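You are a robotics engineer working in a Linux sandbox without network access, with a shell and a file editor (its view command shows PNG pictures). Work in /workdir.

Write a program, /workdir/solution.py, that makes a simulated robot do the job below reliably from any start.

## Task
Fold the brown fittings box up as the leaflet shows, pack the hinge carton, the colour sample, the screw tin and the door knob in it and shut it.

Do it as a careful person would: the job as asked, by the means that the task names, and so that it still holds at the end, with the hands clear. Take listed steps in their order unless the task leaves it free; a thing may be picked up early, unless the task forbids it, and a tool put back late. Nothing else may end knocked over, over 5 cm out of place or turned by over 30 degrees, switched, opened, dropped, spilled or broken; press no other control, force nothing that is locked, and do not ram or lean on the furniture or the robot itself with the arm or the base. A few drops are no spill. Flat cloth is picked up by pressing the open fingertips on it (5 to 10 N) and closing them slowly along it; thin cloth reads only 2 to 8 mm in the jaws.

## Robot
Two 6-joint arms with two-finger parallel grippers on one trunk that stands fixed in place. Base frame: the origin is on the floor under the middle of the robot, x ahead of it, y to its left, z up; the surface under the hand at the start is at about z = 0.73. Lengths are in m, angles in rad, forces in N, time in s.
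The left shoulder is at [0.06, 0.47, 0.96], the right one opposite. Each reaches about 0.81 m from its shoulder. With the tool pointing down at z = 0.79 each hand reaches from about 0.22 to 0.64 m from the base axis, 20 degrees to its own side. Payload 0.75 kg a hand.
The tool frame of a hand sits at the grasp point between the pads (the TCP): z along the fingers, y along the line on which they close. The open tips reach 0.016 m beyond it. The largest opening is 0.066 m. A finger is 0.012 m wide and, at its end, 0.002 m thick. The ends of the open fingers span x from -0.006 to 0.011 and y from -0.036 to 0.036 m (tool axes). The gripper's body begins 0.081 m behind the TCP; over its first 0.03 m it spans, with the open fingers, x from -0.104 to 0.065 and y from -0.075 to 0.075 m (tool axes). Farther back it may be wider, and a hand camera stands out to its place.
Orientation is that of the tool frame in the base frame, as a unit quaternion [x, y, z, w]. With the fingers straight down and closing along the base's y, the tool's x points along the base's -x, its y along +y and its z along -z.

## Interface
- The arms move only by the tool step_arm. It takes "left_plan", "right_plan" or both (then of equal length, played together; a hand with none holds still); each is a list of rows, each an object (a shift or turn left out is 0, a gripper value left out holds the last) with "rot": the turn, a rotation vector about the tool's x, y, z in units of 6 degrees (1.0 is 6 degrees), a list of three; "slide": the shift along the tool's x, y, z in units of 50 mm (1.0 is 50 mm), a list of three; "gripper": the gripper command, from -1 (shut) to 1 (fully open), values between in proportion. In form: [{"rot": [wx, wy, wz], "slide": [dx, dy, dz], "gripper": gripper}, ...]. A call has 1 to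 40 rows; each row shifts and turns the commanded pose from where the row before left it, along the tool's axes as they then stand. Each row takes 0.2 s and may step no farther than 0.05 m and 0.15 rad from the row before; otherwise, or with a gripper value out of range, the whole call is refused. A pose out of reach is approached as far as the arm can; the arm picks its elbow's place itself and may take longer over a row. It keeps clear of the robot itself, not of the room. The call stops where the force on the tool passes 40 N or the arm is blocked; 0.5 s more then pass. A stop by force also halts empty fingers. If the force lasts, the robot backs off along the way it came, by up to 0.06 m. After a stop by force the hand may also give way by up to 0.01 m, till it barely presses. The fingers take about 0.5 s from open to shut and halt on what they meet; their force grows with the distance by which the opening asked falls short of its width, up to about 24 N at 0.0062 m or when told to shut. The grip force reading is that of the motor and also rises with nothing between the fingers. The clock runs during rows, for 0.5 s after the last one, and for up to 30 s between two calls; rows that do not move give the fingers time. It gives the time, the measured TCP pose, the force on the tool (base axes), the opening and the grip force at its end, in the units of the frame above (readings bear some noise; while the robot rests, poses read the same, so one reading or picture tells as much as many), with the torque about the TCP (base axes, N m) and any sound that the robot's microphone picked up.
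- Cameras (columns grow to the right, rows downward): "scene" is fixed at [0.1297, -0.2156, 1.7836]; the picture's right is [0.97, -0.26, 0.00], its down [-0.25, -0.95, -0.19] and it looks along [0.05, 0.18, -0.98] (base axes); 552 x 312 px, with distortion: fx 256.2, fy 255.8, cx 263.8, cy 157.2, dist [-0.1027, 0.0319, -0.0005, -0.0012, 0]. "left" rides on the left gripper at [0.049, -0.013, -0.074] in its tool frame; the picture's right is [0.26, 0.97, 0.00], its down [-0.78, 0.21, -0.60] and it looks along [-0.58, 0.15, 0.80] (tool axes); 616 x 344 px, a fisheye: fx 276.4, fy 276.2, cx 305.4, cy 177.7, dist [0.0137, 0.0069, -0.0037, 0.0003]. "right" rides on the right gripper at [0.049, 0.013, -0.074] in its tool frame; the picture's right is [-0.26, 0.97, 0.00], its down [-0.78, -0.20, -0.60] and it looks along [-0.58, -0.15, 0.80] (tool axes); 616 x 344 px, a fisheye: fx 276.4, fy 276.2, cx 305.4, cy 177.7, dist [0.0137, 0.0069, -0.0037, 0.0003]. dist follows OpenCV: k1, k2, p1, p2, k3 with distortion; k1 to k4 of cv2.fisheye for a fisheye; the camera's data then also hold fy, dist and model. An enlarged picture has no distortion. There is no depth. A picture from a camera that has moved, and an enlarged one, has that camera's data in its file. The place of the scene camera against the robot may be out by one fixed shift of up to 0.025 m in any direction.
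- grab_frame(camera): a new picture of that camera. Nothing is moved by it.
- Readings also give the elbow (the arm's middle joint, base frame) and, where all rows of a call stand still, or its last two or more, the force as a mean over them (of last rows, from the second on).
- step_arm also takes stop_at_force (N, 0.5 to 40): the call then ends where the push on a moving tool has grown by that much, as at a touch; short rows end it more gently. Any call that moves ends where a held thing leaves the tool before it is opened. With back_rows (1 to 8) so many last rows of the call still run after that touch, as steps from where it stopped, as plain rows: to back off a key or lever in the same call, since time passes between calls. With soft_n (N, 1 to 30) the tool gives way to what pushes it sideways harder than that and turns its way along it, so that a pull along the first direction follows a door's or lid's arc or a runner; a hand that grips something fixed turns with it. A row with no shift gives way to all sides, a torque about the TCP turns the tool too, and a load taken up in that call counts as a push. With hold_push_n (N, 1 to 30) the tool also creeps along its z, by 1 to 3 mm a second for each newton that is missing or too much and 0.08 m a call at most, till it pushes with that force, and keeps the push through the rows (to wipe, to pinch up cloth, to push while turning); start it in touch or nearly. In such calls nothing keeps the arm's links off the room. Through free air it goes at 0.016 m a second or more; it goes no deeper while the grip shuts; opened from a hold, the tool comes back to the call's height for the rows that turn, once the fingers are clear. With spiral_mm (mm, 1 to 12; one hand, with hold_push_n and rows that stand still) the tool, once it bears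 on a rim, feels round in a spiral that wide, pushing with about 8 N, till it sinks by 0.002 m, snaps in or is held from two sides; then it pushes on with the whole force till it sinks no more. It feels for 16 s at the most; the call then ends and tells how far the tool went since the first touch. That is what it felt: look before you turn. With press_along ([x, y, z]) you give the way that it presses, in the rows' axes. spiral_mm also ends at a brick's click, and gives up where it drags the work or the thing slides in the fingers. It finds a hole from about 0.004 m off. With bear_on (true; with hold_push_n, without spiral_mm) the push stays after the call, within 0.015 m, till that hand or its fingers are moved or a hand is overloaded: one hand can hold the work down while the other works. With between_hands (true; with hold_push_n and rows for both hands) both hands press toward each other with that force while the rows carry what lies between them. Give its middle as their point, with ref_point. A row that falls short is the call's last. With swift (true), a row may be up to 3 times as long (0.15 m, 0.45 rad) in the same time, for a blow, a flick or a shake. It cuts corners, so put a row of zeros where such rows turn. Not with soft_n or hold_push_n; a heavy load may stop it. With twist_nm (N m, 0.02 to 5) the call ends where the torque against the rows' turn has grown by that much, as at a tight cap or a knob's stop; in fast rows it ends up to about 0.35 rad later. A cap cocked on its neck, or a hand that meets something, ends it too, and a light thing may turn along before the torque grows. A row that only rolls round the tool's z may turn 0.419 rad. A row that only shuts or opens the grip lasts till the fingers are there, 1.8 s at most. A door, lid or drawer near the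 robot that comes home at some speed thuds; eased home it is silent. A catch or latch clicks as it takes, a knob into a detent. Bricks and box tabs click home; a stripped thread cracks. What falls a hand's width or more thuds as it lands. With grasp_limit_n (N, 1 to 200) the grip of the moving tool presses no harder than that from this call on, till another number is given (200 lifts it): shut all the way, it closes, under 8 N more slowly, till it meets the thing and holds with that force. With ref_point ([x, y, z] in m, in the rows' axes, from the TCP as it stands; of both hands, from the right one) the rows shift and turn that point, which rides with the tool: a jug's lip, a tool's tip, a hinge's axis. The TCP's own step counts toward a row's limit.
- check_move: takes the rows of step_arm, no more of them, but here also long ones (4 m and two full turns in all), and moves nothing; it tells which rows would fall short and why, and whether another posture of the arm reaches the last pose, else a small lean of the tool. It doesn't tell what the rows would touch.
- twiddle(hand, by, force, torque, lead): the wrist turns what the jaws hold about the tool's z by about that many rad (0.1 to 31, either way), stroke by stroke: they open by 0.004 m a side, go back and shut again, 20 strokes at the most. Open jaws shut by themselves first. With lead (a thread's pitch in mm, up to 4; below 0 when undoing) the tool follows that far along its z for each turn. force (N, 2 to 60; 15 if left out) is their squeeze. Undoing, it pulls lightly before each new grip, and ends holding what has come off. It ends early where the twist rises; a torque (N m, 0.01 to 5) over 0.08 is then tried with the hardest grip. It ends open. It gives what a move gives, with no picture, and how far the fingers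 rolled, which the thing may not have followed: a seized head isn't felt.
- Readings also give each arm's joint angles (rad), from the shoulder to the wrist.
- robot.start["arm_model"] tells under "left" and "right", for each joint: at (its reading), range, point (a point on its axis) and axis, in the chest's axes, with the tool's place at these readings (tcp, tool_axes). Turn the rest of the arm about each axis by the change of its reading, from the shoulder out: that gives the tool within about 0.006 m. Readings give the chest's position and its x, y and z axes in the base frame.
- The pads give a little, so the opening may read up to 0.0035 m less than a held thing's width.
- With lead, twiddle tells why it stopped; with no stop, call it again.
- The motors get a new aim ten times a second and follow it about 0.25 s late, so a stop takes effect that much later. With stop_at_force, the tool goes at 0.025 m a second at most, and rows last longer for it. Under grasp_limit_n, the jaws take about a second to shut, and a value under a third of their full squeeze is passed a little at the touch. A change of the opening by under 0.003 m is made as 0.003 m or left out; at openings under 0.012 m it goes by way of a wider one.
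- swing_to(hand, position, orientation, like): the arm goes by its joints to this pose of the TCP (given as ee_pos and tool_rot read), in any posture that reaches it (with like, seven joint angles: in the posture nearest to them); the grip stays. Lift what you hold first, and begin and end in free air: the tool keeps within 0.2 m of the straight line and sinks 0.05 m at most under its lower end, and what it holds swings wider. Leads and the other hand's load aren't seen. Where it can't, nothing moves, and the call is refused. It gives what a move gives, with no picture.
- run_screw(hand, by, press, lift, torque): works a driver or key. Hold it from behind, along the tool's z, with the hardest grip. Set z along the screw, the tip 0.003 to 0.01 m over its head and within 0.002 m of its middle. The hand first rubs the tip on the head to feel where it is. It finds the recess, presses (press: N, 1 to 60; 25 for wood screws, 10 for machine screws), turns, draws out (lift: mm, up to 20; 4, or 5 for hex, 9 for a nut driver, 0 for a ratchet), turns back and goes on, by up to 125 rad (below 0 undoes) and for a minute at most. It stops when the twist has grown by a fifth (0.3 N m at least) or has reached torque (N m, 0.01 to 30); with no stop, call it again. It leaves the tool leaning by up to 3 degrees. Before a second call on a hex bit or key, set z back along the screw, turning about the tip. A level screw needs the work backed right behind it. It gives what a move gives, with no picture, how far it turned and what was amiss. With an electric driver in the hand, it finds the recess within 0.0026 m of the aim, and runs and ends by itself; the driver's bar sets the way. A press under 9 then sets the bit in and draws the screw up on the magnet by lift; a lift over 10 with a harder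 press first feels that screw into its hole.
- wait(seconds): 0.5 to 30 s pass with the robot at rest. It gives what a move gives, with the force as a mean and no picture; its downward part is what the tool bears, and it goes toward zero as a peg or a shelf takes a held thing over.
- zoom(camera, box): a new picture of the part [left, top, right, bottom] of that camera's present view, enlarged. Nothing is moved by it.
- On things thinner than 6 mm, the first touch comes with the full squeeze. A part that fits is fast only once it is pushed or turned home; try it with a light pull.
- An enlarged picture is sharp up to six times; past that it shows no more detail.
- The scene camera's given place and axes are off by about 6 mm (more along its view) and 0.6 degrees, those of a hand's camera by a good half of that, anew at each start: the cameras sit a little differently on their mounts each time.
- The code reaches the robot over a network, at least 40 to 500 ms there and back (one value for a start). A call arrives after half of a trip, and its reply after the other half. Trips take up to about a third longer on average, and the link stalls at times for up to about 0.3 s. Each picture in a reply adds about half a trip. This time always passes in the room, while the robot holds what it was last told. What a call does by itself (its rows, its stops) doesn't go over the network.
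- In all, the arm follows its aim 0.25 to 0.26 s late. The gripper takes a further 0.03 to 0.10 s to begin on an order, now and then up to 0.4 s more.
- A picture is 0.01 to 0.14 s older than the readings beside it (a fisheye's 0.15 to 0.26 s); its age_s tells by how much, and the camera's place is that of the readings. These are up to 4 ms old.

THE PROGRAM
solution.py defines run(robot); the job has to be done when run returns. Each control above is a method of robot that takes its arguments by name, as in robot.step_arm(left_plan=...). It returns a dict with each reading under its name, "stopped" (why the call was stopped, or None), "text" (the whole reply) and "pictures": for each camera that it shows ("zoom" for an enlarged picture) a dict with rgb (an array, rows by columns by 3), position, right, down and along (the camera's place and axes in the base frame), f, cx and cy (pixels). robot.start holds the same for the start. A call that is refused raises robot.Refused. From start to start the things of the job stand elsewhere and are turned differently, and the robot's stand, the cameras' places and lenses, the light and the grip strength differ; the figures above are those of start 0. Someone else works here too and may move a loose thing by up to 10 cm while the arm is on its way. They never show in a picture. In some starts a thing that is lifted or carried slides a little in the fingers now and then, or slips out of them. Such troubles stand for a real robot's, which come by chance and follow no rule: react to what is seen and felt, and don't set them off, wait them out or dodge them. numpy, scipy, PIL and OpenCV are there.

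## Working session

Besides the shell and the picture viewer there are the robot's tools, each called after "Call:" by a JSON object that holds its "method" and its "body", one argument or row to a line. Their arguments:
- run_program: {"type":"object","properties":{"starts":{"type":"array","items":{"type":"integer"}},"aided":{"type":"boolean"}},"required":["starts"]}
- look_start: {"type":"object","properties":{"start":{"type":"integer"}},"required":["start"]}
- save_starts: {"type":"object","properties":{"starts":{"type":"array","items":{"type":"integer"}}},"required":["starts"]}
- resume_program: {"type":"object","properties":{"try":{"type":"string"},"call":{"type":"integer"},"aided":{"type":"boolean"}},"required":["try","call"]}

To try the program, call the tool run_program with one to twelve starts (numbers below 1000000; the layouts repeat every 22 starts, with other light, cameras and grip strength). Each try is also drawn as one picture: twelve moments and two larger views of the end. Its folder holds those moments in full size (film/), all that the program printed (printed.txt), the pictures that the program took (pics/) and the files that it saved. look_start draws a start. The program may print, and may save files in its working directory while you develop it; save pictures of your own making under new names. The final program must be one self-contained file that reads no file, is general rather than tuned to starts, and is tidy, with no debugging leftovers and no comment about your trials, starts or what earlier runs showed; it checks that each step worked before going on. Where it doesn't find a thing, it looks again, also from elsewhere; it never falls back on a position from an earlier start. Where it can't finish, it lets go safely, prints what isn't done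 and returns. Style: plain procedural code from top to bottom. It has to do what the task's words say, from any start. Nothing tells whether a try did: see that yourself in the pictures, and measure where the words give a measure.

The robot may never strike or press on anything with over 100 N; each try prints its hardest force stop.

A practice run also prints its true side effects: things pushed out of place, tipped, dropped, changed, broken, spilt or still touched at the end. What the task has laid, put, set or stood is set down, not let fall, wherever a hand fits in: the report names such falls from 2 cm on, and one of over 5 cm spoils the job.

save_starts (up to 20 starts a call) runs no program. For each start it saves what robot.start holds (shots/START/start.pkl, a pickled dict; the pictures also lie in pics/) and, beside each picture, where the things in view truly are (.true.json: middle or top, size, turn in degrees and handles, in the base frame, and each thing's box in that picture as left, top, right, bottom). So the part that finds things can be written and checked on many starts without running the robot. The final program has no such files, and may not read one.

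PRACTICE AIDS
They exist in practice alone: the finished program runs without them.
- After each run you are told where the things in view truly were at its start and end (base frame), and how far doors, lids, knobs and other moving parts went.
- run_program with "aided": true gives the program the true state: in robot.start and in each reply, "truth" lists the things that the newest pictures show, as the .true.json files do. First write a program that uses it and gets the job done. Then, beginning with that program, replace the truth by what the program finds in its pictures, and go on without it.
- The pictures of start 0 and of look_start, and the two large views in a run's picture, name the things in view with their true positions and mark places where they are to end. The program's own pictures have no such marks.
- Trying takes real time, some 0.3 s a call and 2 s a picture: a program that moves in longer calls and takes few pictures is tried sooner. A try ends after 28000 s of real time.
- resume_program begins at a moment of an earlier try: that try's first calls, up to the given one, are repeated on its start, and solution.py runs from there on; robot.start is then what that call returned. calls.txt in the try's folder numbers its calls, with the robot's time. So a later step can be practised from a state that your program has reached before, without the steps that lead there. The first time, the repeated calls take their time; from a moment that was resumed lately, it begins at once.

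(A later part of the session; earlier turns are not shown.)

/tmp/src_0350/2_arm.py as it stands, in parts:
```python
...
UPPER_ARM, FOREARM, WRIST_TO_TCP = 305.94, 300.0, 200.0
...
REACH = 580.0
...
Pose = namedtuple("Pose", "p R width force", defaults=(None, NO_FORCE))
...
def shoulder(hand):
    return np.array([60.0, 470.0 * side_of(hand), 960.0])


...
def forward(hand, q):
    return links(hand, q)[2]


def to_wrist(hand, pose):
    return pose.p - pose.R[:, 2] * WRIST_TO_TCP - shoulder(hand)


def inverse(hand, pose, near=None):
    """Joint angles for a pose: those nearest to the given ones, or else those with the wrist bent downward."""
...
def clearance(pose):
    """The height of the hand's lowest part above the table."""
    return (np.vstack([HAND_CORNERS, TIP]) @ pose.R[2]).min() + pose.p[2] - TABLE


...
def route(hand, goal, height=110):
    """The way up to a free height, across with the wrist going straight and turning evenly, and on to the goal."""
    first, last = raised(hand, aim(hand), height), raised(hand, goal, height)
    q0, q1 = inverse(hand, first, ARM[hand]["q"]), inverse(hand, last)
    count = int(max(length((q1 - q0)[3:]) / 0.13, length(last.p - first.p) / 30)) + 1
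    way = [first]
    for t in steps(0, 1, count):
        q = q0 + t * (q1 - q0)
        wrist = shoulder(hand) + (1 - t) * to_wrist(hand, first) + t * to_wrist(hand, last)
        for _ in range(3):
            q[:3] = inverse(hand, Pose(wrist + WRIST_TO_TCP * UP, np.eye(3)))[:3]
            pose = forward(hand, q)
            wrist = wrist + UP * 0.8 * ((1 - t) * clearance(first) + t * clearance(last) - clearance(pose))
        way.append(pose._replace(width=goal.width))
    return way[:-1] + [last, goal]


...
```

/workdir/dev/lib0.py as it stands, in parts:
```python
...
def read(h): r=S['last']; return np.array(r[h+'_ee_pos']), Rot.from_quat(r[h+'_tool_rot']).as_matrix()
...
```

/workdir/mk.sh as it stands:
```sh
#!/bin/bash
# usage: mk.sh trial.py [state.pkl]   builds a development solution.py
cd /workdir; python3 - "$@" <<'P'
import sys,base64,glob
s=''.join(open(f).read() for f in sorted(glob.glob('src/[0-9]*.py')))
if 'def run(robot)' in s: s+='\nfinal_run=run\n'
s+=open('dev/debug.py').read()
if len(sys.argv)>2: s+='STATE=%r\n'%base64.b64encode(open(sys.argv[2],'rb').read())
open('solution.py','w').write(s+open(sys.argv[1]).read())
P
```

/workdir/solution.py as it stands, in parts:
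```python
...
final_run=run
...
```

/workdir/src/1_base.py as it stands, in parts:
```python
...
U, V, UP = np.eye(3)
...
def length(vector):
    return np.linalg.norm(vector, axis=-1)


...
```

```bash
cd /workdir && cat src/6_fold.py src/7_job.py
```

```text
# ---------------------------------------------------------------- folding

def holding(hand, u, v, pitch, roll):
    """Shut fingertips on a panel that lies on the table."""
    return within_reach(hand, at((u, v, CARD + 6 * sin(pitch + 10)), upright(hand, pitch, roll), width=0))


def hold_down(hand, pose, force):
    move({hand: [above(pose, 10)]})
    move({hand: [pose._replace(force=-2 * UP), pose._replace(force=-force * UP)]}, pace=4, still=1)


def lift_off(*hands):
    move({hand: [aim(hand)._replace(force=NO_FORCE), above(aim(hand), 12)] for hand in hands}, pace=6)


def come_close(poses, **options):
    """Brings the hands to their poses and looks whether the box still lies where it did."""
    before = from_box((0, 100, 0)), from_box((0, -100, 0))
    move({hand: route(hand, pose, max(100, free_height(hand))) for hand, pose in poses.items()}, still=2, **options)
    look()
    if max(length(from_box((0, 100, 0)) - before[0]), length(from_box((0, -100, 0)) - before[1])) > 20:
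        raise RuntimeError("the box has moved")


def behind_side(s, angle, ahead=0, push=0, down=0):
    """The lowest corner of the outer fingertip at the edge of a side that stands at an angle."""
    R = spun(upright(hand_at(1), 18 if s > 0 else 10, 4 * s), UP, 10 * s)
    point = np.array([s * (91.5 + 51 * cos(angle) + CARD / 2 * sin(angle) - ahead), 55, 51 * sin(angle)])
    return at(point, R, outer_corner(R, s), OPEN, unit(-55 * s * U - point) * push - UP * down)


def outer_corner(R, s):
    return fingertip(R, s * U, OPEN) + lowest_corner(R)


def get_under(s):
    """Puts a fingertip under the edge of a side, and tells at what height it reads the table.

    If the side still lies flat, the fingertip first presses against its edge and takes it up by friction.
    """
    name, hand = f"{SIDES[s]} side", hand_at(1)
    for down in (4, 4, 6, 3, 7):
        move({hand: [above(behind_side(s, 0, -7), 8)]}, pace=15)
        settle(hand)
        move({hand: [behind_side(s, 0, -7, 0, 4)]}, pace=4, still=1)
        table = whereabouts(hand, outer_corner(aim(hand).R, s))[2]
        bent = angle_of(name)
        if bent > 9:
            move({hand: [above(behind_side(s, 0, -7), 3), above(behind_side(s, bent), -3 * bent ** 0.5)]}, pace=10)
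            return table
        move({hand: [behind_side(s, 0, 0, push, down) for push in (4, 4, 9, 9, 9, 14, 14)]}, pace=3, still=1)
        move({hand: [behind_side(s, 0, 0, 14, 10)]}, still=1)
        move({hand: [behind_side(s, angle, 0, push, down) for angle, push, down in (
            (0, 14, 5), (4, 14, 2), (12, 14, 1), (20, 14, 2), (30, 14, 3), (48, 12, 4))]}, pace=2.5, still=10)
        move({hand: [behind_side(s, 48, -8), behind_side(s, 25, -16)]}, pace=10, still=2)
        look({name: (0, 50)})
    raise RuntimeError(f"the {name} does not come up")


def fold_side(s):
    """Raises a side and presses it so far over that it springs back to upright."""
    pusher, holder = hand_at(1), hand_at(-1)
    stay = (55, 0, 40, 12) if s < 0 else (-52, 0, 40, 0)
    come_close({holder: above(holding(holder, *stay), 70), pusher: above(behind_side(s, 0, -7), 70)}, grasp_limit_n=200)
    hold_down(holder, holding(holder, *stay), 25)
    table = get_under(s)
    R = upright(pusher, 10)
    part = fingertip(R, s * U, 50)
    way = [within_reach(pusher, at((s * (91.5 - inward), 55, z), R, part, 50))
           for inward, z in ((-12, 36), (4, 40), (20, 38), (31, 31), (37, 25), (39, 22))]
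    move({pusher: way[:-1]}, pace=7)
    slant = np.array([-0.4 * s, 0, -0.92])
    for force in range(4, 29, 3):
        move({pusher: [pressing(way[-1], force * slant)]}, still=2)
        u, _, z = whereabouts(pusher, part)
        if 180 - heading_of((91.5 - s * u, z - table - 2.8)) > 149:
            break
    move({pusher: [pressing(way[-1], 0.55 * force * slant)]})
    wait(12)
    move({pusher: [at((s * (91.5 - inward), 55, z), R, part) for inward, z in ((33, 30), (18, 40), (-5, 50), (-10, 90))]},
         pace=12)
    lift_off(holder)


def on_ear(hand, s, angle, flipped, width, rise=0):
    """Jaws astride the ear at the hand's end of a side, with the ear turned in by the angle."""
    e = end_of(hand)
    R = spun(upright(hand, 0), UP, s * e * max(10, angle) + 180 * flipped)
    return within_reach(hand, at((s * (91.5 - 36 * sin(angle)), e * (83.3 + 36 * cos(angle)), 38 + rise), R, width=width))


def wrist_twist(hand, poses):
    """The most that the last joint has to turn along a way."""
    q, most = inverse(hand, poses[0]), 0
    for pose in poses:
        q = inverse(hand, pose, q)
        most = max(most, abs(q[5]))
    return most


def fold_ear(s, e):
    """Grips an ear and turns it so far in that it springs back to square."""
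    name, hand, holder = f"{SIDES[s]} {ENDS[e]} ear", hand_at(e), hand_at(-e)
    first, top = angle_of(name), 150
    flipped = min((0, 1), key=lambda flip: 0.1 * flip + wrist_twist(
        hand, [on_ear(hand, s, angle, flip, 0) for angle in np.linspace(first, top, 20)]))
    come_close({holder: above(holding(holder, 0, -112 * e, 35, -10 * s), 70), hand: on_ear(hand, s, first, flipped, 54, 50)},
               grasp_limit_n=200)
    hold_down(holder, holding(holder, 0, -112 * e, 35, -10 * s), 20)
    move({hand: [on_ear(hand, s, first, flipped, 54, 25), on_ear(hand, s, first, flipped, 54)]}, pace=15)
    settle(hand)
    first = max(10, first)
    move({hand: [on_ear(hand, s, first, flipped, 0)]}, closing=9, still=2)
    move({hand: [on_ear(hand, s, angle, flipped, 0) for angle in steps(first, top, 19)]})
    wait(10)
    move({hand: [on_ear(hand, s, angle, flipped, 0) for angle in steps(top, 90, 9)]
          + [on_ear(hand, s, 90, flipped, 30), on_ear(hand, s, 90, flipped, 30, 70)]}, closing=10)
    lift_off(holder)


def on_near_side(width, rise=0):
    return at((-91.5, -35, 36 + rise), upright(hand_at(-1), 20), width=width)


def under_front(angle, radius, tilt):
    """The lower fingertip on the outer face of the front wall, so far from its foot."""
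    R = across(tilt)
    point = (-25, 86.6 + radius * cos(angle), max(4, radius * sin(angle)))
    return at(point, R, fingertip(R, V, OPEN), OPEN)


def raise_front():
    """One hand lifts the box till the other can get under the front wall and stand it up."""
    hand, lifter = hand_at(1), hand_at(-1)
    come_close({lifter: on_near_side(44, 60), hand: above(under_front(0, 130, 50), 50)}, grasp_limit_n=200)
    move({lifter: [on_near_side(44, 25), on_near_side(44)], hand: [above(under_front(0, 130, 50), 8)]}, pace=15)
    settle(hand)
    grip(lifter, 0, closing=9)
    move({lifter: [on_near_side(0, max(0, 42 - 107 * sin(angle_of("front wall"))))]}, pace=10, still=1)
    move({hand: [under_front(0, 130, 50), under_front(0, 88, 50)]}, pace=10)
    move({lifter: [on_near_side(0), pressing(on_near_side(0), -8 * UP)], hand: [under_front(8, 90, 50)]}, pace=8)
    move({hand: [under_front(angle, 93, 50 - angle / 5) for angle in steps(8, 86, 13)]})
    wait(5)
    move({hand: [under_front(angle, 93, 50 - angle / 5) for angle in steps(86, 30, 7)] + [under_front(30, 150, 44)]})
    move({lifter: [on_near_side(0), on_near_side(30), on_near_side(30, 70)]}, closing=10)


def hold_behind_front(hand, pose):
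    holder = other(hand)
    come_close({holder: above(holding(holder, 0, -112, 35, -10), 70), hand: pose}, grasp_limit_n=200)
    hold_down(holder, holding(holder, 0, -112, 35, -10), 20)


def levering(front, lean, width, radius=41, gap=0):
    """The inner fingertip on the front wall, with the jaws leaning inward against it."""
    R = across(90 - front - lean)
    return at(spot("front wall", 0, 86.6 + radius, {"front wall": front}, CARD + gap), R, fingertip(R, -V, width), width)


def bend_wall_top():
    """Levers the inner wall over a fingertip, so that the outer of the two creases gives first."""
    hand, front = hand_at(1), angle_of("front wall")
    start = levering(front, 62 - front, 50, 125, 24)
    hold_behind_front(hand, above(start, 20))
    move({hand: [start, levering(front, 62 - front, 50, 95, 24), levering(50, 15, 36, 41, 10)]}, pace=15)
    settle(hand)
    move({hand: [levering(50, 15, 20)] + [levering(50 - 18 * t, 15 + 78 * t, 20) for t in steps(0, 1, 13)]},
         pace=6, closing=6)
    wait(8)
    move({hand: [levering(38, 50, 20), levering(38, 50, 44, 41, 10), above(levering(38, 50, 44, 41, 10), 80)]},
         pace=20, closing=10)
    lift_off(other(hand))


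def jaws(lower, upper, u=0, pitch=0, width=None):
    """The pose that has the fingertips at two points, each given as v and z."""
    span, middle = np.subtract(upper, lower), np.add(upper, lower) / 2
    return at((u, *middle), across(heading_of((-span[0], span[1])), pitch), width=length(span) if width is None else width)


def roll_front_over():
    """Stands the front wall against the ears, folds the inner wall down over them and presses its tabs home."""
    hand, presser, clicks = hand_at(1), hand_at(-1), ROBOT["clicks"]
    hold_behind_front(hand, above(jaws((213, 19), (190, 52), 35, -10), 50))
    for pace, tips in ((20, (((213, 19), (190, 52)),)),
                       (8, (((163, 23), (140, 56)), ((138, 33), (115, 66)), ((94, 33), (69, 66)))),
                       (5, (((89, 25), (52, 50)), ((88.5, 19), (48, 32)), ((88.5, 14), (53, 18)))),
                       (4, (((88.5, 11), (61, 12)), ((88.5, 10), (69, 10))))):
        move({hand: [jaws(lower, upper, 35, -10) for lower, upper in tips]}, pace=pace, turning=4, still=1)
    pinch = jaws((88.5, 11), (78.5, 11), 35, -10, 0)
    move({hand: [pinch]}, pace=4, closing=4, still=3)
    move({hand: [pressing(pinch, -8 * UP)]}, still=3)
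    lift_off(presser)
    if opening(hand) < 11:
        move({hand: [pressing(pinch, -5 * UP)]}, still=3, grasp_limit_n=6)
        R = pointing((0.47, 0.65, -1), -V)
        move({presser: route(presser, at((-60, 84, 70), R, width=0), 120)})
        settle(presser)
        move({presser: [at((-60, 84, 58), R)]}, pace=4)
        for force in (8, 16, 22, 27, 32):
            move({presser: [at((-60, 84, 58), R, force=-force * UP)]}, still=2)
            if ROBOT["clicks"] > clicks and force > 25:
                break
        move({presser: [at((-60, 84, 58), R), at((-60, 84, 110), R)]}, pace=15)
    assume({"front wall": 90, "wall top": 86, "inner wall": 93} if ROBOT["clicks"] > clicks else
           {"wall top": 55, "inner wall": 45})
    move({hand: [pinch._replace(width=40), above(pinch, 100)._replace(width=40)]}, pace=20, closing=5)


def slope(angle):
    """The direction of a panel behind the box that has been raised by the angle."""
    return np.array([0, -cos(angle), sin(angle)])


def on_lid(back, lid, along, flap=0, beyond=0):
    """A point in the middle of the lid, or so far beyond its end on the flap."""
    return (0, -86.6, CARD / 2) + 51 * slope(back) + along * slope(back + lid) + beyond * slope(back + lid + flap)


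def tipped(point, angle):
    """Where a point gets to when the box is tipped up about its front edge."""
    return 87.9 * V + turn(U, -angle) @ (np.asarray(point) - 87.9 * V)


def on_front_wall(width, tip=0, rise=0):
    return at(tipped((0, 83.2, 16 + rise), tip), across(tip), width=width)


def on_flap(back, lid, flap, width, beyond=22, tip=0, lean=0):
    point = tipped(on_lid(back, lid, 163, flap, beyond), tip)
    return within_reach(hand_at(-1), at(point, across(back + lid + flap + tip + lean - 90), width=width))


def grip_front_wall():
    hand = hand_at(1)
    come_close({hand: on_front_wall(34, rise=70)}, grasp_limit_n=200)
    move({hand: [on_front_wall(34, rise=45), on_front_wall(34)]}, pace=15)
    if not 4 < grip(hand, 0, closing=6) < 13:
        raise RuntimeError("the front wall was missed")


def leave_front_wall():
    move({hand_at(1): [on_front_wall(0), on_front_wall(30), on_front_wall(30, rise=90)]}, closing=6)


def carry_box():
    """Takes the box to its work place by its front wall."""
    hand = hand_at(1)
    grip_front_wall()
    move({hand: [on_front_wall(0, rise=1)]})
    BOX.update(work_place())
    move({hand: [on_front_wall(0, rise=1), on_front_wall(0)]}, pace=8, turning=2)
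    settle(hand)
    leave_front_wall()
    inspect()


def raise_back():
    """Tips the box up till the flap can be gripped, and stands the back wall up by it."""
    front, back, tip = hand_at(1), hand_at(-1), 18
    wall, lid = angle_of("back wall"), angle_of("lid")
    if wall + lid < 15:
        wall, lid = wall - 3, lid - 2
    else:
        tip = 0
    grip_front_wall()
    move({back: route(back, above(on_flap(wall, lid, 0, 60, 80, tip, 10), 40))})
    move({front: [on_front_wall(0, angle) for angle in steps(0, tip, 6)]})
    move({back: [on_flap(wall, lid, 0, 60, beyond, tip, 10) for beyond in (80, 20)]}, pace=20)
    grip(back, 0)
    shares = steps(1, 0, 12)
    move({front: [on_front_wall(0, tip * t) for t in shares],
          back: [on_flap(30 + (wall - 30) * t, lid * t, 0, 0, 20, tip * t, 10 * t) for t in shares]}, pace=45)
    move({back: [on_flap(angle, 0, 0, 0) for angle in steps(30, 90, 12)]})
    wait(8)
    move({back: [on_flap(angle, 0, 0, 0) for angle in steps(90, 52, 7)]
          + [on_flap(52, 0, 0, 40), on_flap(52, 0, 0, 40, 90)]}, closing=10)
    assume({"back wall": 34})
    leave_front_wall()


def on_wing(s, angle, flip, width, back=0):
    """Jaws astride a wing, nearly along its crease, with the wing turned in by the angle."""
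    along = slope(angle_of("back wall", "lid"))
    outward = s * U * cos(angle) + slope(angle_of("back wall", "lid") + 90) * sin(angle)
    z = -along * cos(15) - outward * sin(15)
    point = on_lid(angle_of("back wall"), angle_of("lid"), 124) + 87 * s * U + 32 * outward - back * z
    return at(point, pointing(z, outward * flip), width=width)


def fold_wing(s):
    """Grips a wing and turns it so far in that it springs back to square."""
    name, hand, top = f"{SIDES[s]} wing", hand_at(-1), 160
    first = angle_of(name)
    flip = min((1, -1), key=lambda f: wrist_twist(hand, [on_wing(s, a, f, 0) for a in steps(first, top, 20)]))
    grip_front_wall()
    move({hand_at(1): [pressing(on_front_wall(0, rise=-3), -8 * UP)]})
    move({hand: route(hand, on_wing(s, first, flip, 50, 70), free_height(hand))}, still=2)
    look({"back wall": (angle_of("back wall") - 6, angle_of("back wall") + 6)})
    move({hand: [on_wing(s, first, flip, 50, back) for back in (60, 0)]}, pace=20)
    grip(hand, 0, closing=9)
    move({hand: [on_wing(s, angle, flip, 0) for angle in steps(first, top, 21)]})
    wait(10)
    move({hand: [on_wing(s, angle, flip, 0) for angle in steps(top, 88, 9)]
          + [on_wing(s, 88, flip, 26), on_wing(s, 88, flip, 26, 100)]}, closing=10)
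    leave_front_wall()


def fold_flap():
    """Turns the flap in, but not so far that it would no longer bear on the front wall."""
    hand, top = hand_at(-1), 105
    grip_front_wall()
    move({hand_at(1): [pressing(on_front_wall(0, rise=-3), -8 * UP)]})
    wall, lid, flap = angle_of("back wall"), angle_of("lid"), angle_of("flap")
    move({hand: route(hand, on_flap(wall, lid, flap, 50, 110), free_height(hand))})
    move({hand: [on_flap(wall, lid, flap - 6, 50, 24)]}, pace=20)
    grip(hand, 0, closing=9)
    low = 28 - lid
    move({hand: [on_flap(wall + (low - wall) * t, lid, flap + (top - flap) * t, 0, 24) for t in steps(0, 1, 14)]})
    wait(10)
    move({hand: [on_flap(low + (wall - low) * t, lid, top + (62 - top) * t, 0, 24) for t in steps(0, 1, 7)]
          + [on_flap(wall, lid, 62, 30, 24), on_flap(wall, lid, 62, 30, 80)]}, closing=10)
    leave_front_wall()


# ---------------------------------------------------------------- packing and shutting

def in_box(name):
    u, v, _ = to_box(PLACES[name][0])
    return abs(u) < 80 and -75 < v < 70


def pack(name):
    """Puts a thing into the box, by way of a nearer place if it can be reached only with a leaning hand."""
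    u, leftward = ITEMS[name].place
    goal = from_box((u, leftward * end_of("left"), 0))
    hand, heading, tilt, pose = plan_carry(name, goal, (BOX["heading"], BOX["heading"] + 180), TABLE + CARD, 15)
    if awkwardness(hand, grasp_pose(PLACES[name][0], heading, tilt)) > 2:
        return park(name)
    carry(name, hand, heading, tilt, pose)
    inspect()


def against_front(hand, v, z):
    """Both open fingertips on the outside of the front wall."""
    return at((0, v + 4.6, z), upright(hand, 40), width=40)


def under_lid(back, lid, along, tilt, width, gap=0):
    """The upper fingertip on the outer face of the lid."""
    R = across(-tilt)
    point = on_lid(back, lid, along) + slope(back + lid - 90) * (CARD / 2 + gap)
    return at(point, R, fingertip(R, V + UP, width + 2), width)


def astride_hinge(lid):
    """One fingertip behind the upright back wall and the other on the lid."""
    span = (on_lid(90, lid, 45) + slope(lid) * CARD / 2)[1:] - (-88, 34)
    return under_lid(90, lid, 45, heading_of(span), length(span) - 3)


def lid_face(lid, short_by, flap=0, beyond=0):
    """A point, as v and z, on the outside of the lid or its flap, with the back wall upright."""
    return (on_lid(90, lid, 163 - short_by, flap, beyond) + slope(lid + flap) * CARD / 2)[1:]


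def astride_flap(lid, flap, beyond):
    """One fingertip on the lid and the other on the flap."""
    return jaws(lid_face(lid, 0, flap, beyond), lid_face(lid, 23))


def bring_lid_over():
    """One hand pushes the back wall upright and the lid most of the way over, the other keeps the box from sliding."""
    front, back = hand_at(1), hand_at(-1)
    wall, lid = angle_of("back wall"), angle_of("lid")

    def lifting(share, gap=0):
        low = np.clip((90 - wall - lid) / 57, 0, 1) * (1 - share)
        return under_lid(wall + (90 - wall) * share, lid, 40 + 100 * low, 60 + 18 * low, 54 - 34 * low, gap)

    come_close({front: against_front(front, 110, 80), back: above(backed(lifting(0, 25), 100), 40)}, grasp_limit_n=200)
    move({front: [against_front(front, 110, 30), against_front(front, 88, 30)],
          back: [backed(lifting(0, 25), 90), lifting(0, 15)]}, pace=20)
    move({back: [lifting(share) for share in steps(0, 1, 11)]})
    move({back: [under_lid(90, angle, 40 + angle / 13, 60 - angle / 3.7, 54) for angle in steps(min(lid, 60), 66, 11)]
          + [astride_hinge(66)]})
    move({front: [against_front(front, 150, 40), against_front(front, 160, 130)]})
    assume({"back wall": 88, "lid": 58})


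def shut_lid():
    """Tucks the flap in behind the front wall and presses the lid down."""
    front, back = hand_at(1), hand_at(-1)
    bring_lid_over()
    move({front: route(front, above(astride_flap(56, 45, 39), 70), 190)}, still=2)
    look({"back wall": (78, 94), "lid": (30, 80)})
    lid = angle_of("back wall", "lid") - 88
    move({front: [above(astride_flap(lid, 45, 39), 35)]}, pace=15)
    settle(front)
    move({front: [astride_flap(lid, *grasp) for grasp in (
        (45, 39), (60, 35), (70, 31), (80, 28), (90, 25), (100, 23), (108, 22), (116, 22))]}, pace=8, closing=4, still=2)
    angles = steps(lid, 81, 12)
    move({front: [astride_flap(angle, 114, 22) for angle in angles],
          back: [astride_hinge(max(66, angle - 6)) for angle in angles]}, still=1)
    move({front: [jaws((82, 66), lid_face(82, 23)), jaws((98, 68), lid_face(83, 23))]}, pace=5, turning=5, closing=5)
    move({front: [jaws((100, 66 - 14 * t), lid_face(83 + 8 * t, 23)) for t in steps(0, 1, 6)],
          back: [astride_hinge(75 + 13 * t) for t in steps(0, 1, 6)]})
    move({hand: [pressing(aim(hand), -3 * UP)] for hand in HANDS})
    wait(12)
    move({front: [above(aim(front), 60)]}, pace=10)
    move({back: [above(aim(back), 60)]}, pace=10)
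    assume({"back wall": 88, "lid": 92})


# ---------------------------------------------------------------- the job

def bring_to_work_place():
    for _ in range(5):
        if not out_of_place():
            return
        if locked():
            carry_box()
        else:
            clear_the_way()
            drag_blank()
    raise RuntimeError("the box cannot be brought within reach of both hands")


def fold(least, groups, step, *arguments):
    """Takes a step, again if need be, till the creases are seen to stand at least at their angles."""
    for attempt in range(7):
        short = [crease for crease, angle in least.items() if angle_of(crease) < angle]
        if not short:
            return
        if attempt == 6:
            raise RuntimeError(f"the {short[0]} does not stay folded")
        try:
            bring_to_work_place()
            step(*arguments)
        except RuntimeError as trouble:
            print(f"{trouble}; looking again")
            let_go()
        inspect(*groups)


def fold_box():
    for s in (-1, 1):
        side, *ears = carried_by(f"{SIDES[s]} side")
        fold({side: 82}, [{side: (0, 110)}] + [{ear: (-46, 4)} for ear in ears], fold_side, s)
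    for e, s in itertools.product(ENDS, SIDES):
        ear = f"{SIDES[s]} {ENDS[e]} ear"
        fold({ear: 78}, [{ear: (-46, 120)}], fold_ear, s, e)
    fold({"front wall": 22}, [{"front wall": (0, 92)}], raise_front)
    fold({"wall top": 20}, [{"front wall": (8, 72), "wall top": (0, 80)}], bend_wall_top)
    fold({"front wall": 84, "inner wall": 80}, [{"front wall": (22, 92)}], roll_front_over)
    fold({"back wall": 22}, [{"back wall": (0, 70), "lid": (-8, 12)}], raise_back)
    for s in SIDES:
        wing = f"{SIDES[s]} wing"
        fold({wing: 80}, [{"back wall": (15, 60)}, {wing: (0, 120)}], fold_wing, s)
    fold({"flap": 45}, [{"back wall": (15, 60)}, {"flap": (0, 100)}], fold_flap)


def pack_box():
    for name in ITEMS:
        for _ in range(7):
            if not in_box(name):
                try:
                    pack(name)
                except RuntimeError as trouble:
                    print(f"{trouble}; looking again")
                    let_go()
                    survey([name])
        if not in_box(name):
            raise RuntimeError(f"the {name} is not in the box")


def run(robot):
    begin(robot)
    try:
        calibrate()
        survey(ITEMS)
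        clear_the_way()
        fold_box()
        pack_box()
        fold({"back wall": 80, "lid": 82}, [{"back wall": (20, 92), "lid": (0, 100)}], shut_lid)
    except (RuntimeError, robot.Refused) as trouble:
        print(f"Not done: {trouble}.")
        let_go()
```

```bash
cd /workdir && cat dev/debug.py dev/t2.py dev/tr.py dev/t5.py; cat /tmp/dry.py; ls dev; df -h . | tail -1
```

```text
# ================================================================ development only
import pickle, os, sys, time, traceback, base64, zlib
np.set_printoptions(precision=1, suppress=True, linewidth=200)
LOG = open('log.txt', 'w'); DEV = {'n': 0, 'truth': {}, 'rec': 0, 'dry': False, 'cheat': False}
def log(*a): print(*a, file=LOG); LOG.flush()
class Link:
    def __init__(s, r): s.r = r; s.start = r.start; s.Refused = r.Refused; note(r.start)
    def __getattr__(s, k):
        def call(**kw):
            r = getattr(s.r, k)(**kw); DEV['n'] += 1; note(r)
            if k == 'step_arm':
                extra = [l for l in r['text'].split('\n') if not l.startswith(('left', 'right', 'chest', 'time_s', 'stops so far'))]
                if extra and 'left the tool' not in str(extra): log('   !!', DEV['n'], re.sub(r'\(the readings.*|; the commanded.*|the force on the tool passed its limit', '', str(extra))[:90], *([[f.name + ':%d' % f.lineno for f in traceback.extract_stack()[:-1] if f.name not in ('move', 'g')][-2:], *[(box_axes().T @ r[h + '_wrist_force']).round() for h in HANDS]] if r['stopped'] else []))
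            return r
        return call
def note(r):
    DEV['t'] = r.get('time_s', DEV.get('t', 0))
    for t in r.get('truth', []):
        n = t['name'].replace('brown fittings box', '').strip() or 'box'
        DEV['truth'][n] = dict(t, n=DEV['n'])
def true_box(fresh=4):
    T = DEV['truth']
    if 'box' not in T: return None
    b = T['box']; heading = b['yaw'] - 90; c = np.array([*b['centre'][:2], 0.73]) * 1000
    m = np.sign(sin(heading)); ang = {}
    for n, t in T.items():
        if 'now' in t and t['n'] >= DEV['n'] - fresh:
            n = n.replace('lid wing', 'wing').replace('lid flap', 'flap').replace('left', 'far' if m > 0 else 'near').replace('right', 'near' if m > 0 else 'far')
            ang[n] = t['now']
    return {'centre': c, 'heading': heading, 'angles': ang}
def short(n): return ''.join(w[0] for w in n.split()) if ' ' in n else n
def compare(tag, names=()):
    t = true_box(); s = '#%d t%.0f %s box %.0f %.0f %.1f' % (DEV['n'], DEV['t'], tag, *BOX['centre'][:2], BOX['heading'])
    if t:
        s += ' err %.1f %.1f %.1f ' % (*(BOX['centre'] - t['centre'])[:2], wrapped(BOX['heading'] - t['heading']))
        s += ' '.join('%s=%.0f(%.1f)' % (short(n), BOX['angles'][n], a) for n, a in t['angles'].items() if n in names or abs(a - BOX['angles'][n]) > 4)
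    else: s += ' ' + ' '.join('%s=%.0f' % (short(n), BOX['angles'][n]) for n in names)
    log(s); return t
def snapshot(): return dict(ARM=ARM, CAMERA=CAMERA, BOX=BOX, PLACES=PLACES, truth=DEV['truth'], n=DEV['n'], clicks=ROBOT['clicks'], scene={k: v for k, v in ROBOT['link'].start['pictures']['scene'].items() if k != 'rgb'})
def plain(x):
    if isinstance(x, Pose): return ('Pose', tuple(x))
    if isinstance(x, dict): return {k: plain(v) for k, v in x.items()}
    return x
def unplain(x):
    if isinstance(x, tuple) and len(x) == 2 and isinstance(x[0], str) and x[0] == 'Pose': return Pose(*x[1])
    if isinstance(x, dict): return {k: unplain(v) for k, v in x.items()}
    return x
def mark(tag):
    report(tag)
    if DEV['dry']: return
    pickle.dump(plain(snapshot()), open('state_%s.pkl' % tag, 'wb')); log('MARK', tag, 'call', DEV['n'], 't%.0f' % DEV['t'])
def load_state(st):
    st = unplain(st)
    for k in ('ARM', 'CAMERA', 'BOX', 'PLACES'): globals()[k].clear(); globals()[k].update(st[k])
    DEV.update(truth=st['truth'], n=st['n']); return st
def restore(robot):
    st = load_state(pickle.loads(base64.b64decode(STATE))); ROBOT.update(link=robot, reading=robot.start, clicks=st['clicks'])
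    robot.start = dict(robot.start, pictures={'scene': dict(st['scene'], rgb=np.zeros((312, 552, 3), np.uint8))})
    if DEV['dry']: move({h: [aim(h)] for h in HANDS})
def rep(tag, h, part=TIP):
    if DEV['dry']: return
    a = aim(h); p = whereabouts(h, part)
    log('  ', tag, h[0], 'tip', p, 'err', p - to_box(a.p + a.R @ part), 'F', (box_axes().T @ reading(h, 'wrist_force')).round(), 'w %.1f' % opening(h))
_as_picture = as_picture; RAW = []
def as_picture(camera, data):
    p = _as_picture(camera, data)
    if data is not ROBOT['link'].start['pictures']['scene']: RAW.append((camera, data, {k: v for k, v in ROBOT['reading'].items() if 'joint' in k or 'width' in k}))
    del RAW[:-6]; return p
def record(kind, before, count, **more):
    DEV['rec'] += 1
    pics = [(c, dict(d, rgb=cv2.imencode('.png', d['rgb'])[1].tobytes()), r) for c, d, r in RAW[-count:]]
    pickle.dump(dict(state=before, pics=pics, truth=true_box(), things=dict(DEV['truth']), **more), open('rec_%03d_%s.pkl' % (DEV['rec'], kind), 'wb'))
def frozen(): return pickle.loads(pickle.dumps(plain(snapshot())))
_look = look
def look(*groups, hands=HANDS):
    names = [n for g in groups for n in g]
    if DEV['dry']:
        BOX['angles'] = {**BOX['angles'], **{n: DRY[n].pop(0) if len(DRY[n]) > 1 else DRY[n][0] for n in names}}; return
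    before = frozen(); RAW.clear()
    try: _look(*groups, hands=hands)
    except RuntimeError as e:
        log('   look failed', e)
        if not DEV['cheat']: record('look', before, 6, groups=groups); raise
    record('look', before, 6, groups=groups); t = compare('look', names)
    if DEV['cheat'] and t:
        BOX['angles'] = {**BOX['angles'], **t['angles']}
        if length(BOX['centre'] - t['centre']) > 10 or abs(wrapped(BOX['heading'] - t['heading'])) > 2.5: BOX.update(centre=t['centre'], heading=t['heading']); log('   (pose from truth)')
_sighting = sighting
def sighting(hand, first):
    before = frozen(); s = _sighting(hand, first); record('calib', before, 1)
    if s is None: log('   no sighting', hand)
    return s
_spot_item = spot_item
def spot_item(picture, name, middle, radius):
    before = frozen(); ok = _spot_item(picture, name, middle, radius); t = DEV['truth'].get(name)
    if picture is not DEV.get('pic'): record('item', before, 1, name=name, middle=middle, radius=radius); DEV['pic'] = picture
    if ok: log('   spot', name, picture['camera'], PLACES[name][0][:2], *(('err', PLACES[name][0][:2] - np.array(t['centre'][:2]) * 1000, round(wrapped(PLACES[name][1] - t['yaw'], 180)) * (not is_round(name))) if t else ()))
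    return ok
# ---- design-time clearance model
BODY = np.array([[-30, 30, -75, 75, -111, -81], [-35, 35, -35, 35, -200, -111], [-120, -30, -24, 24, -145, -85], [30, 68, -33, 33, -105, -70], [-28, 28, -63, 63, -81, -50]], float)
GRID = np.vstack([np.stack(np.meshgrid(*[np.linspace(b[2 * i], b[2 * i + 1], 4) for i in range(3)]), -1).reshape(-1, 3) for b in BODY[:4]])
def hand_points(w): return np.vstack([GRID, [[x * (6 + 22 * t), s * (w / 2 + o * (2 + 28 * t)), 16 - 71 * t] for t in np.linspace(0, 1, 5) for s in (1, -1) for x in (1, -1) for o in (0, 1)]])
def watch():
    pts = {h: aim(h).p + hand_points(aim(h).width) @ aim(h).R.T for h in HANDS}; best = 1e9
    for h, o in (HANDS, HANDS[::-1]):
        L = (pts[h] - aim(o).p) @ aim(o).R; d = np.maximum(BODY[None, :, 0::2] - L[:, None], L[:, None] - BODY[None, :, 1::2])
        best = min(best, (length(np.maximum(d, 0)) + np.minimum(d.max(2), 0)).min())
    out = {'hands': best}
    for h in HANDS:
        q = ARM[h]['q']; n = h[0]
        out[n + 'table'] = pts[h][:256, 2].min() - TABLE; out[n + 'plat'] = np.maximum(pts[h][:, 0] - 160, pts[h][:, 2] - 830).min()
        out[n + 'reach'] = 606 - length(to_wrist(h, aim(h))); out[n + 'q4'] = abs(q[4]) * 50
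        out.update({n + 'lim%d' % j: 100 * min(q[j] - JOINT_RANGE[j, 0], JOINT_RANGE[j, 1] - q[j]) for j in range(6)})
        if BOX: DEV.setdefault('low', []).append(to_box(pts[h][pts[h][:, 2] < TABLE + 35]))
    m = DEV.setdefault('min', {})
    for k, v in out.items(): m[k] = min(m.get(k, 1e9), v)
def report(tag):
    if DEV['dry']: log('==', tag, {k: round(v) for k, v in DEV.pop('min', {}).items() if v < 18}, 'rows', DEV.pop('rows', 0))
_move = move
def move(ways, pace=35, turning=8, closing=30, still=0, **options):
    if not DEV['dry']: return _move(ways, pace, turning, closing, still, **options)
    rows = {h: in_rows(aim(h), way, pace, turning, closing) for h, way in ways.items()}; n = max(map(len, rows.values()))
    for i in range(n):
        for h, poses in rows.items():
            pose = poses[min(i, len(poses) - 1)]; q = inverse(h, pose, ARM[h]['q'])
            if np.abs(q - ARM[h]['q']).max() > 0.35: log('   jump', h, q - ARM[h]['q'], [f.name + ':%d' % f.lineno for f in traceback.extract_stack()[-3:-1]], i, n, to_box(pose.p).round(), round(length(to_wrist(h, pose))))
            ARM[h].update(q=q, aim=pose)
        watch()
    DEV['rows'] = DEV.get('rows', 0) + n + still + 3
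    ROBOT['reading'] = {h + k: v for h in HANDS for k, v in (('_joint angles', np.insert(ARM[h]['q'] - ARM[h]['offsets'], 2, 0)), ('_grip_width', max(aim(h).width, DEV.get('held', 2)) / 1000), ('_wrist_force', np.zeros(3)), ('_grasp_force', 10))}
_wait = wait
def wait(seconds):
    if not DEV['dry']: _wait(seconds)
def run(robot):
    try: trial(robot if DEV['dry'] else Link(robot))
    except Exception: log(traceback.format_exc()[-900:])
    log('END t%.0f calls %d cpu %.0f' % (DEV.get('t', 0), DEV['n'], time.process_time()))

def traced(name, tag=None):
    f = globals()[name]
    def g(*a, **k):
        label = name + ''.join('_%s' % str(x).replace(' ', '') for x in a if isinstance(x, (int, str)) and x not in HANDS)
        if not DEV['dry']:
            DEV['marks'] = DEV.get('marks', 0) + 1; pickle.dump(plain(snapshot()), open('state_%d.pkl' % DEV['n'], 'wb')); log('>>', label, 'call', DEV['n'], 't%.0f' % DEV['t'])
        return f(*a, **k)
    globals()[name] = g
for _n in ('park', 'drag_blank', 'fold_side', 'fold_ear', 'bend_wall_top', 'raise_front', 'roll_front_over', 'raise_back', 'carry_box', 'fold_wing', 'fold_flap', 'pack', 'shut_lid'): traced(_n)
_print = print
def print(*a, **k):
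    if 'file' not in k and __name__ != 'solution_offline' and 'link' in ROBOT and not DEV['dry']: _print('PRINT', str(a[0])[:60], file=LOG); LOG.flush()
    _print(*a, **k)
def peek(tag, names, h=None, part=TIP):
    if DEV['dry'] or 'truth' not in ROBOT['link'].start: return
    ROBOT['link'].grab_frame(camera='scene'); t = true_box(0)
    log('   peek', tag, *['%s=%.0f' % (short(n), t['angles'][n]) for n in names if t and n in t['angles']], *(('tip', whereabouts(h, part)) if h else ()))
_w = wait
def wait(seconds):
    _w(seconds); peek('held', [n for n in NAMES[1:] if DEV.get('now', '') in (n,) or DEV.get('now') in ('wall top', 'front wall') and n in ('front wall', 'wall top', 'inner wall')])
_fold = fold
def fold(crease, *a): DEV['now'] = list(crease)[-1]; _fold(crease, *a)
def trial(robot):
    DEV['cheat'] = True; final_run(robot)
_mv = move; TR = {'names': (), 'split': False, 'pics': ()}
def move(ways, *a, **k):
    parts = [ways]
    if TR['split'] and len(ways) == 1 and 1 < len(list(ways.values())[0]) <= TR['split']: parts = [{h: [p]} for h, way in ways.items() for p in way]
    for part in parts:
        try: _mv(part, *a, **k)
        finally:
            if TR['names']:
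                ROBOT['link'].grab_frame(camera='scene'); [ROBOT['link'].grab_frame(camera=c) for c in TR['pics'] or HANDS[:1]]; b = true_box(2); s = '>> %d' % DEV['n']
                if b: s += ' box %s ' % to_box(b['centre'])[:2].round() + ' '.join('%s=%.0f' % (short(n), b['angles'][n]) for n in TR['names'] if n in b['angles'])
                for h in part: p = whereabouts(h); s += ' %s%s e%s w%.0f/%.0f F%s' % (h[0], p.round(), (p - to_box(aim(h).p + aim(h).R @ TIP)).round(), opening(h), aim(h).width, (box_axes().T @ reading(h, 'wrist_force')).round())
                log(s.replace('. ', ' ').replace('.]', ']').replace('[ ', '[').replace('  ', ' ').replace('  ', ' '))
_mv = move; TR = {'names': (), 'split': False, 'pics': ()}
def move(ways, *a, **k):
    parts = [ways]
    if TR['split'] and len(ways) == 1 and 1 < len(list(ways.values())[0]) <= TR['split']: parts = [{h: [p]} for h, way in ways.items() for p in way]
    for part in parts:
        try: _mv(part, *a, **k)
        finally:
            if TR['names']:
                ROBOT['link'].grab_frame(camera='scene'); [ROBOT['link'].grab_frame(camera=c) for c in TR['pics'] or HANDS[:1]]; b = true_box(2); s = '>> %d' % DEV['n']
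                if b: s += ' box %s ' % to_box(b['centre'])[:2].round() + ' '.join('%s=%.0f' % (short(n), b['angles'][n]) for n in TR['names'] if n in b['angles'])
                for h in part: p = whereabouts(h); s += ' %s%s e%s w%.0f/%.0f F%s' % (h[0], p.round(), (p - to_box(aim(h).p + aim(h).R @ TIP)).round(), opening(h), aim(h).width, (box_axes().T @ reading(h, 'wrist_force')).round())
                log(s.replace('. ', ' ').replace('.]', ']').replace('[ ', '[').replace('  ', ' ').replace('  ', ' '))
def trial(robot):
    restore(robot); DEV['cheat'] = True; TR.update(names=('front wall', 'wall top', 'inner wall'), split=3, pics=HANDS)
    roll_front_over()
import sys; sys.path.insert(0,'/workdir/dev'); from off import *
DEV['dry']=True
def places(): 
    for n in ITEMS:
        t=DEV['truth'].get(n)
        if t: PLACES[n]=(np.array(t['centre'])*1000,t['yaw'])
def A(**k): BOX['angles']={**BOX['angles'],**{n.replace('_',' '):v for n,v in k.items()}}
for k,dx,dy,dh in eval(sys.argv[1]):
    s=shot(k); begin(Fake(s)); t=true_box(); BOX.update(t,angles=dict.fromkeys(NAMES[1:],0.)); m.stand_aside(); places(); log('####',k,dx,dy,dh)
    m.DRY={n:[30] for n in NAMES}; m.DRY.update({'back wall':[90],'lid':[52]})
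    def do(f,*a):
        try: f(*a); m.rest()
        except RuntimeError as e: log('ERR',e)
        report(f.__name__ if f.__name__!='g' else [n for n in dir(m) if getattr(m,n) is f][0]+str(a))
    BOX.update(work_place()); sg=np.sign(BOX['heading']); BOX.update(centre=BOX['centre']+(dx,dy*sg,0),heading=BOX['heading']+dh*sg); m.rest(); DEV.pop('min')
    for s in (-1,1): do(fold_side,s); BOX['angles'][SIDES[s]+' side']=90
    for e in ENDS:
        for s in SIDES: n=f'{SIDES[s]} {ENDS[e]} ear'; BOX['angles'][n]=-30; do(fold_ear,s,e); BOX['angles'][n]=90
    do(raise_front); A(front_wall=40); do(bend_wall_top); A(wall_top=42); do(roll_front_over); A(front_wall=90,wall_top=88,inner_wall=92); DEV['held']=8; do(raise_back); A(back_wall=32)
    for s in SIDES: do(fold_wing,s); BOX['angles'][SIDES[s]+' wing']=87
    do(fold_flap); A(flap=61); do(shut_lid); A(back_wall=52,lid=54); m.DRY['lid']=[64]; do(shut_lid); DEV['held']=2
print(''.join(l for l in open('log.txt') if '{}' not in l))
005_start17.pkl
005_start9.pkl
an1.py
an2.py
an3.py
an4.py
an5.py
an6.py
an7.py
debug.py
e1.py
e10.py
e11.py
e12.py
e13.py
e14.py
e15.py
e2.py
e3.py
e4.py
e5.py
e6.py
e6b.py
e6c.py
e7.py
e8.py
e9.py
kin.py
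lib0.py
lib1.py
lib2.py
off.py
ops.py
t1.py
t2.py
t3.py
t4.py
t5.py
tr.py
vis0.py
/dev/vda        252G  2.9G   79G   4% /
```

```bash
cd /workdir && python3 - <<'P'
s=open('src/2_arm.py').read()
old=s[s.index('        wrist = shoulder(hand) + (1 - t) * to_wrist'):s.index('        way.append(pose._replace(width=goal.width))')]
new='''        wrist = (1 - t) * to_wrist(hand, first) + t * to_wrist(hand, last)
        for _ in range(3):
            wrist = wrist * min(1, REACH / length(wrist))
            q[:3] = inverse(hand, Pose(shoulder(hand) + wrist + WRIST_TO_TCP * UP, np.eye(3)))[:3]
            pose = forward(hand, q)
            wrist = wrist + UP * 0.8 * ((1 - t) * clearance(first) + t * clearance(last) - clearance(pose))
'''
open('src/2_arm.py','w').write(s.replace(old,new))
P
cat dev/off.py; cat > dev/t3.py <<'P'
def trial(robot):
    final_run(robot)
P
./mk.sh dev/t3.py && python3 /tmp/dry.py '[(0,0,0,0),(1,10,15,3),(1,-12,-15,-3)]'
```

```text
"""offline helpers"""
import sys,os,pickle,json,glob; os.chdir('/tmp'); sys.path[:0]=['/workdir']
import builtins, solution as m; from solution import *; print=builtins.print
class Fake:
    def __init__(s,start): s.start=start; s.queue=[]
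    def next(s,key):
        c,d,r=s.queue.pop(0); ROBOT['reading']=r; return dict(r,pictures={key:d})
    def zoom(s,**k): return s.next('zoom')
    def grab_frame(s,camera): return s.next(camera)
def shot(k):
    s=pickle.load(open(f'/workdir/shots/{k}/start.pkl','rb')); s['truth']=json.load(open(f'/workdir/shots/{k}/pics/000_scene.true.json'))['things']; DEV['truth'].clear(); note(s); return s
def load(f):
    r=pickle.load(open(f,'rb')); st=load_state(r['state'])
    r['pics']=[(c,dict(d,rgb=cv2.imdecode(np.frombuffer(d['rgb'],np.uint8),1)),{**{h+'_grip_width':aim(h).width/1000 for h in HANDS},**q}) for c,d,q in r['pics']]
    ROBOT.update(link=Fake({'pictures':{'scene':dict(st['scene'],rgb=np.zeros((312,552,3),np.uint8))}}),reading=r['pics'][0][2],clicks=0); ROBOT['link'].queue=list(r['pics']); return r
def pictures(r):
    out=[]
    for c,d,q in r['pics']: ROBOT['reading']=q; out.append(m._as_picture(c,d))
    return out
def drawn(p,box=None,fx=1.0):
    im=cv2.resize(np.clip(p['colour'],0,255).astype(np.uint8)[:,:,::-1],None,fx=fx,fy=fx,interpolation=cv2.INTER_CUBIC)
    if box:
        e=visible_edges(p,box,NAMES)
        if len(e['point']):
            s,b,h=edge_strength(p,e,1)
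            for (x,y),fr,st,hi in zip(e['pixel'],e['free'],s.max(1),h.any(1)):
                cv2.circle(im,(int((x+.5)*fx),int((y+.5)*fx)),1,(160,160,160) if hi else (0,0,255) if st<0.35 else (0,255,0) if fr else (255,255,0),-1)
    return im
def sheet(ims,cols,out='/workdir/view/a.png'):
    H,W=max(i.shape[0] for i in ims),max(i.shape[1] for i in ims); ims=[cv2.copyMakeBorder(i,0,H-i.shape[0],0,W-i.shape[1],0) for i in ims]
    while len(ims)%cols: ims.append(ims[0]*0)
    cv2.imwrite(out,np.vstack([np.hstack(ims[i:i+cols]) for i in range(0,len(ims),cols)]))
#### 0 0 0 0
== fold_side(-1,) {'hands': 16, 'rlim1': 9} rows 240
== fold_ear(1, -1) {'rlim1': 17} rows 123
== roll_front_over() {'hands': 10, 'rq4': 18} rows 239
   jump right [ 0.   0.2 -0.4 -0.   0.2  0.1] ['g:1929', 'fold_wing:1597'] 1 15 [ 58. -65. 192.] 607
   jump right [-0.  -0.3  0.5 -0.  -0.4  0.1] ['do:12', 'rest:1247'] 5 36 [ 82. -34. 315.] 580
== fold_wing(1,) {'rreach': -121, 'rlim1': 7, 'rlim2': -5, 'rlim4': 7, 'rlim5': -81} rows 238
== fold_wing(-1,) {'hands': 14, 'rreach': -28, 'rlim2': -5, 'rlim4': -1} rows 171
== fold_flap() {'hands': -1, 'rlim4': 11} rows 167
#### 1 10 15 3
== fold_side(-1,) {'llim1': 2} rows 242
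== fold_ear(1, -1) {'llim1': 17} rows 123
== roll_front_over() {'hands': 10} rows 238
   jump left [-0.  -0.2  0.4 -0.  -0.3  0.1] ['do:12', 'rest:1247'] 6 38 [ 80. -34. 314.] 580
== fold_wing(1,) {'lreach': -141, 'llim1': 2, 'llim2': -5, 'llim4': 8, 'llim5': -77} rows 237
   jump left [ 0.   0.2 -0.4 -0.   0.3 -0. ] ['g:1929', 'fold_wing:1597'] 12 15 [-89. -42. 224.] 610
   jump left [-0.  -0.2  0.4  0.  -0.3  0. ] ['do:12', 'rest:1247'] 2 20 [-92. -30. 317.] 580
== fold_wing(-1,) {'hands': 14, 'lreach': -40, 'llim1': 10, 'llim2': -5, 'llim4': 0} rows 171
== fold_flap() {'hands': 1, 'llim4': 18} rows 168
#### 1 -12 -15 -3
== fold_side(-1,) {'hands': 16} rows 241
== fold_ear(1, 1) {'lq4': 16} rows 123
== fold_ear(1, -1) {'llim1': 18} rows 123
== bend_wall_top() {'lq4': 16} rows 121
== roll_front_over() {'hands': 10, 'lq4': 16} rows 241
   jump left [-0.  -0.3  0.6 -0.  -0.4  0.1] ['do:12', 'rest:1247'] 4 35 [ 83. -33. 316.] 580
== fold_wing(1,) {'lreach': -101, 'llim1': 8, 'llim2': -5, 'llim4': 5, 'llim5': -85} rows 238
   jump left [-0.  -0.2  0.4  0.  -0.3  0. ] ['do:12', 'rest:1247'] 1 20 [-90. -28. 308.] 594
== fold_wing(-1,) {'hands': 14, 'lreach': -15, 'llim2': -5, 'llim4': -3} rows 171
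== fold_flap() {'hands': -4, 'llim4': 5} rows 168
```

```bash
cd /workdir && sed -i "s/m.DRY.update({'back wall':\[90\],'lid':\[52\]})/m.DRY.update({'back wall':[32],'lid':[52]})/; s/A(flap=61); do(shut_lid)/A(flap=61); m.DRY['back wall']=[90]; do(shut_lid)/" /tmp/dry.py && cp /tmp/dry.py /tmp/d3.py dev/ && python3 /tmp/dry.py '[(0,0,0,0),(1,10,15,3),(1,-12,-15,-3)]'
```

```text
#### 0 0 0 0
== fold_side(-1,) {'hands': 16, 'rlim1': 9} rows 240
== fold_ear(1, -1) {'rlim1': 17} rows 123
== roll_front_over() {'hands': 10, 'rq4': 18} rows 239
== fold_wing(1,) {'rlim5': 13} rows 232
#### 1 10 15 3
== fold_side(-1,) {'llim1': 2} rows 242
== fold_ear(1, -1) {'llim1': 17} rows 123
== roll_front_over() {'hands': 10} rows 238
== fold_wing(1,) {'llim1': 16, 'llim5': 5} rows 231
#### 1 -12 -15 -3
== fold_side(-1,) {'hands': 16} rows 241
== fold_ear(1, 1) {'lq4': 16} rows 123
== fold_ear(1, -1) {'llim1': 18} rows 123
== bend_wall_top() {'lq4': 16} rows 121
== roll_front_over() {'hands': 10, 'lq4': 16} rows 241
== fold_wing(-1,) {'lplat': 7, 'llim2': 17} rows 196
```

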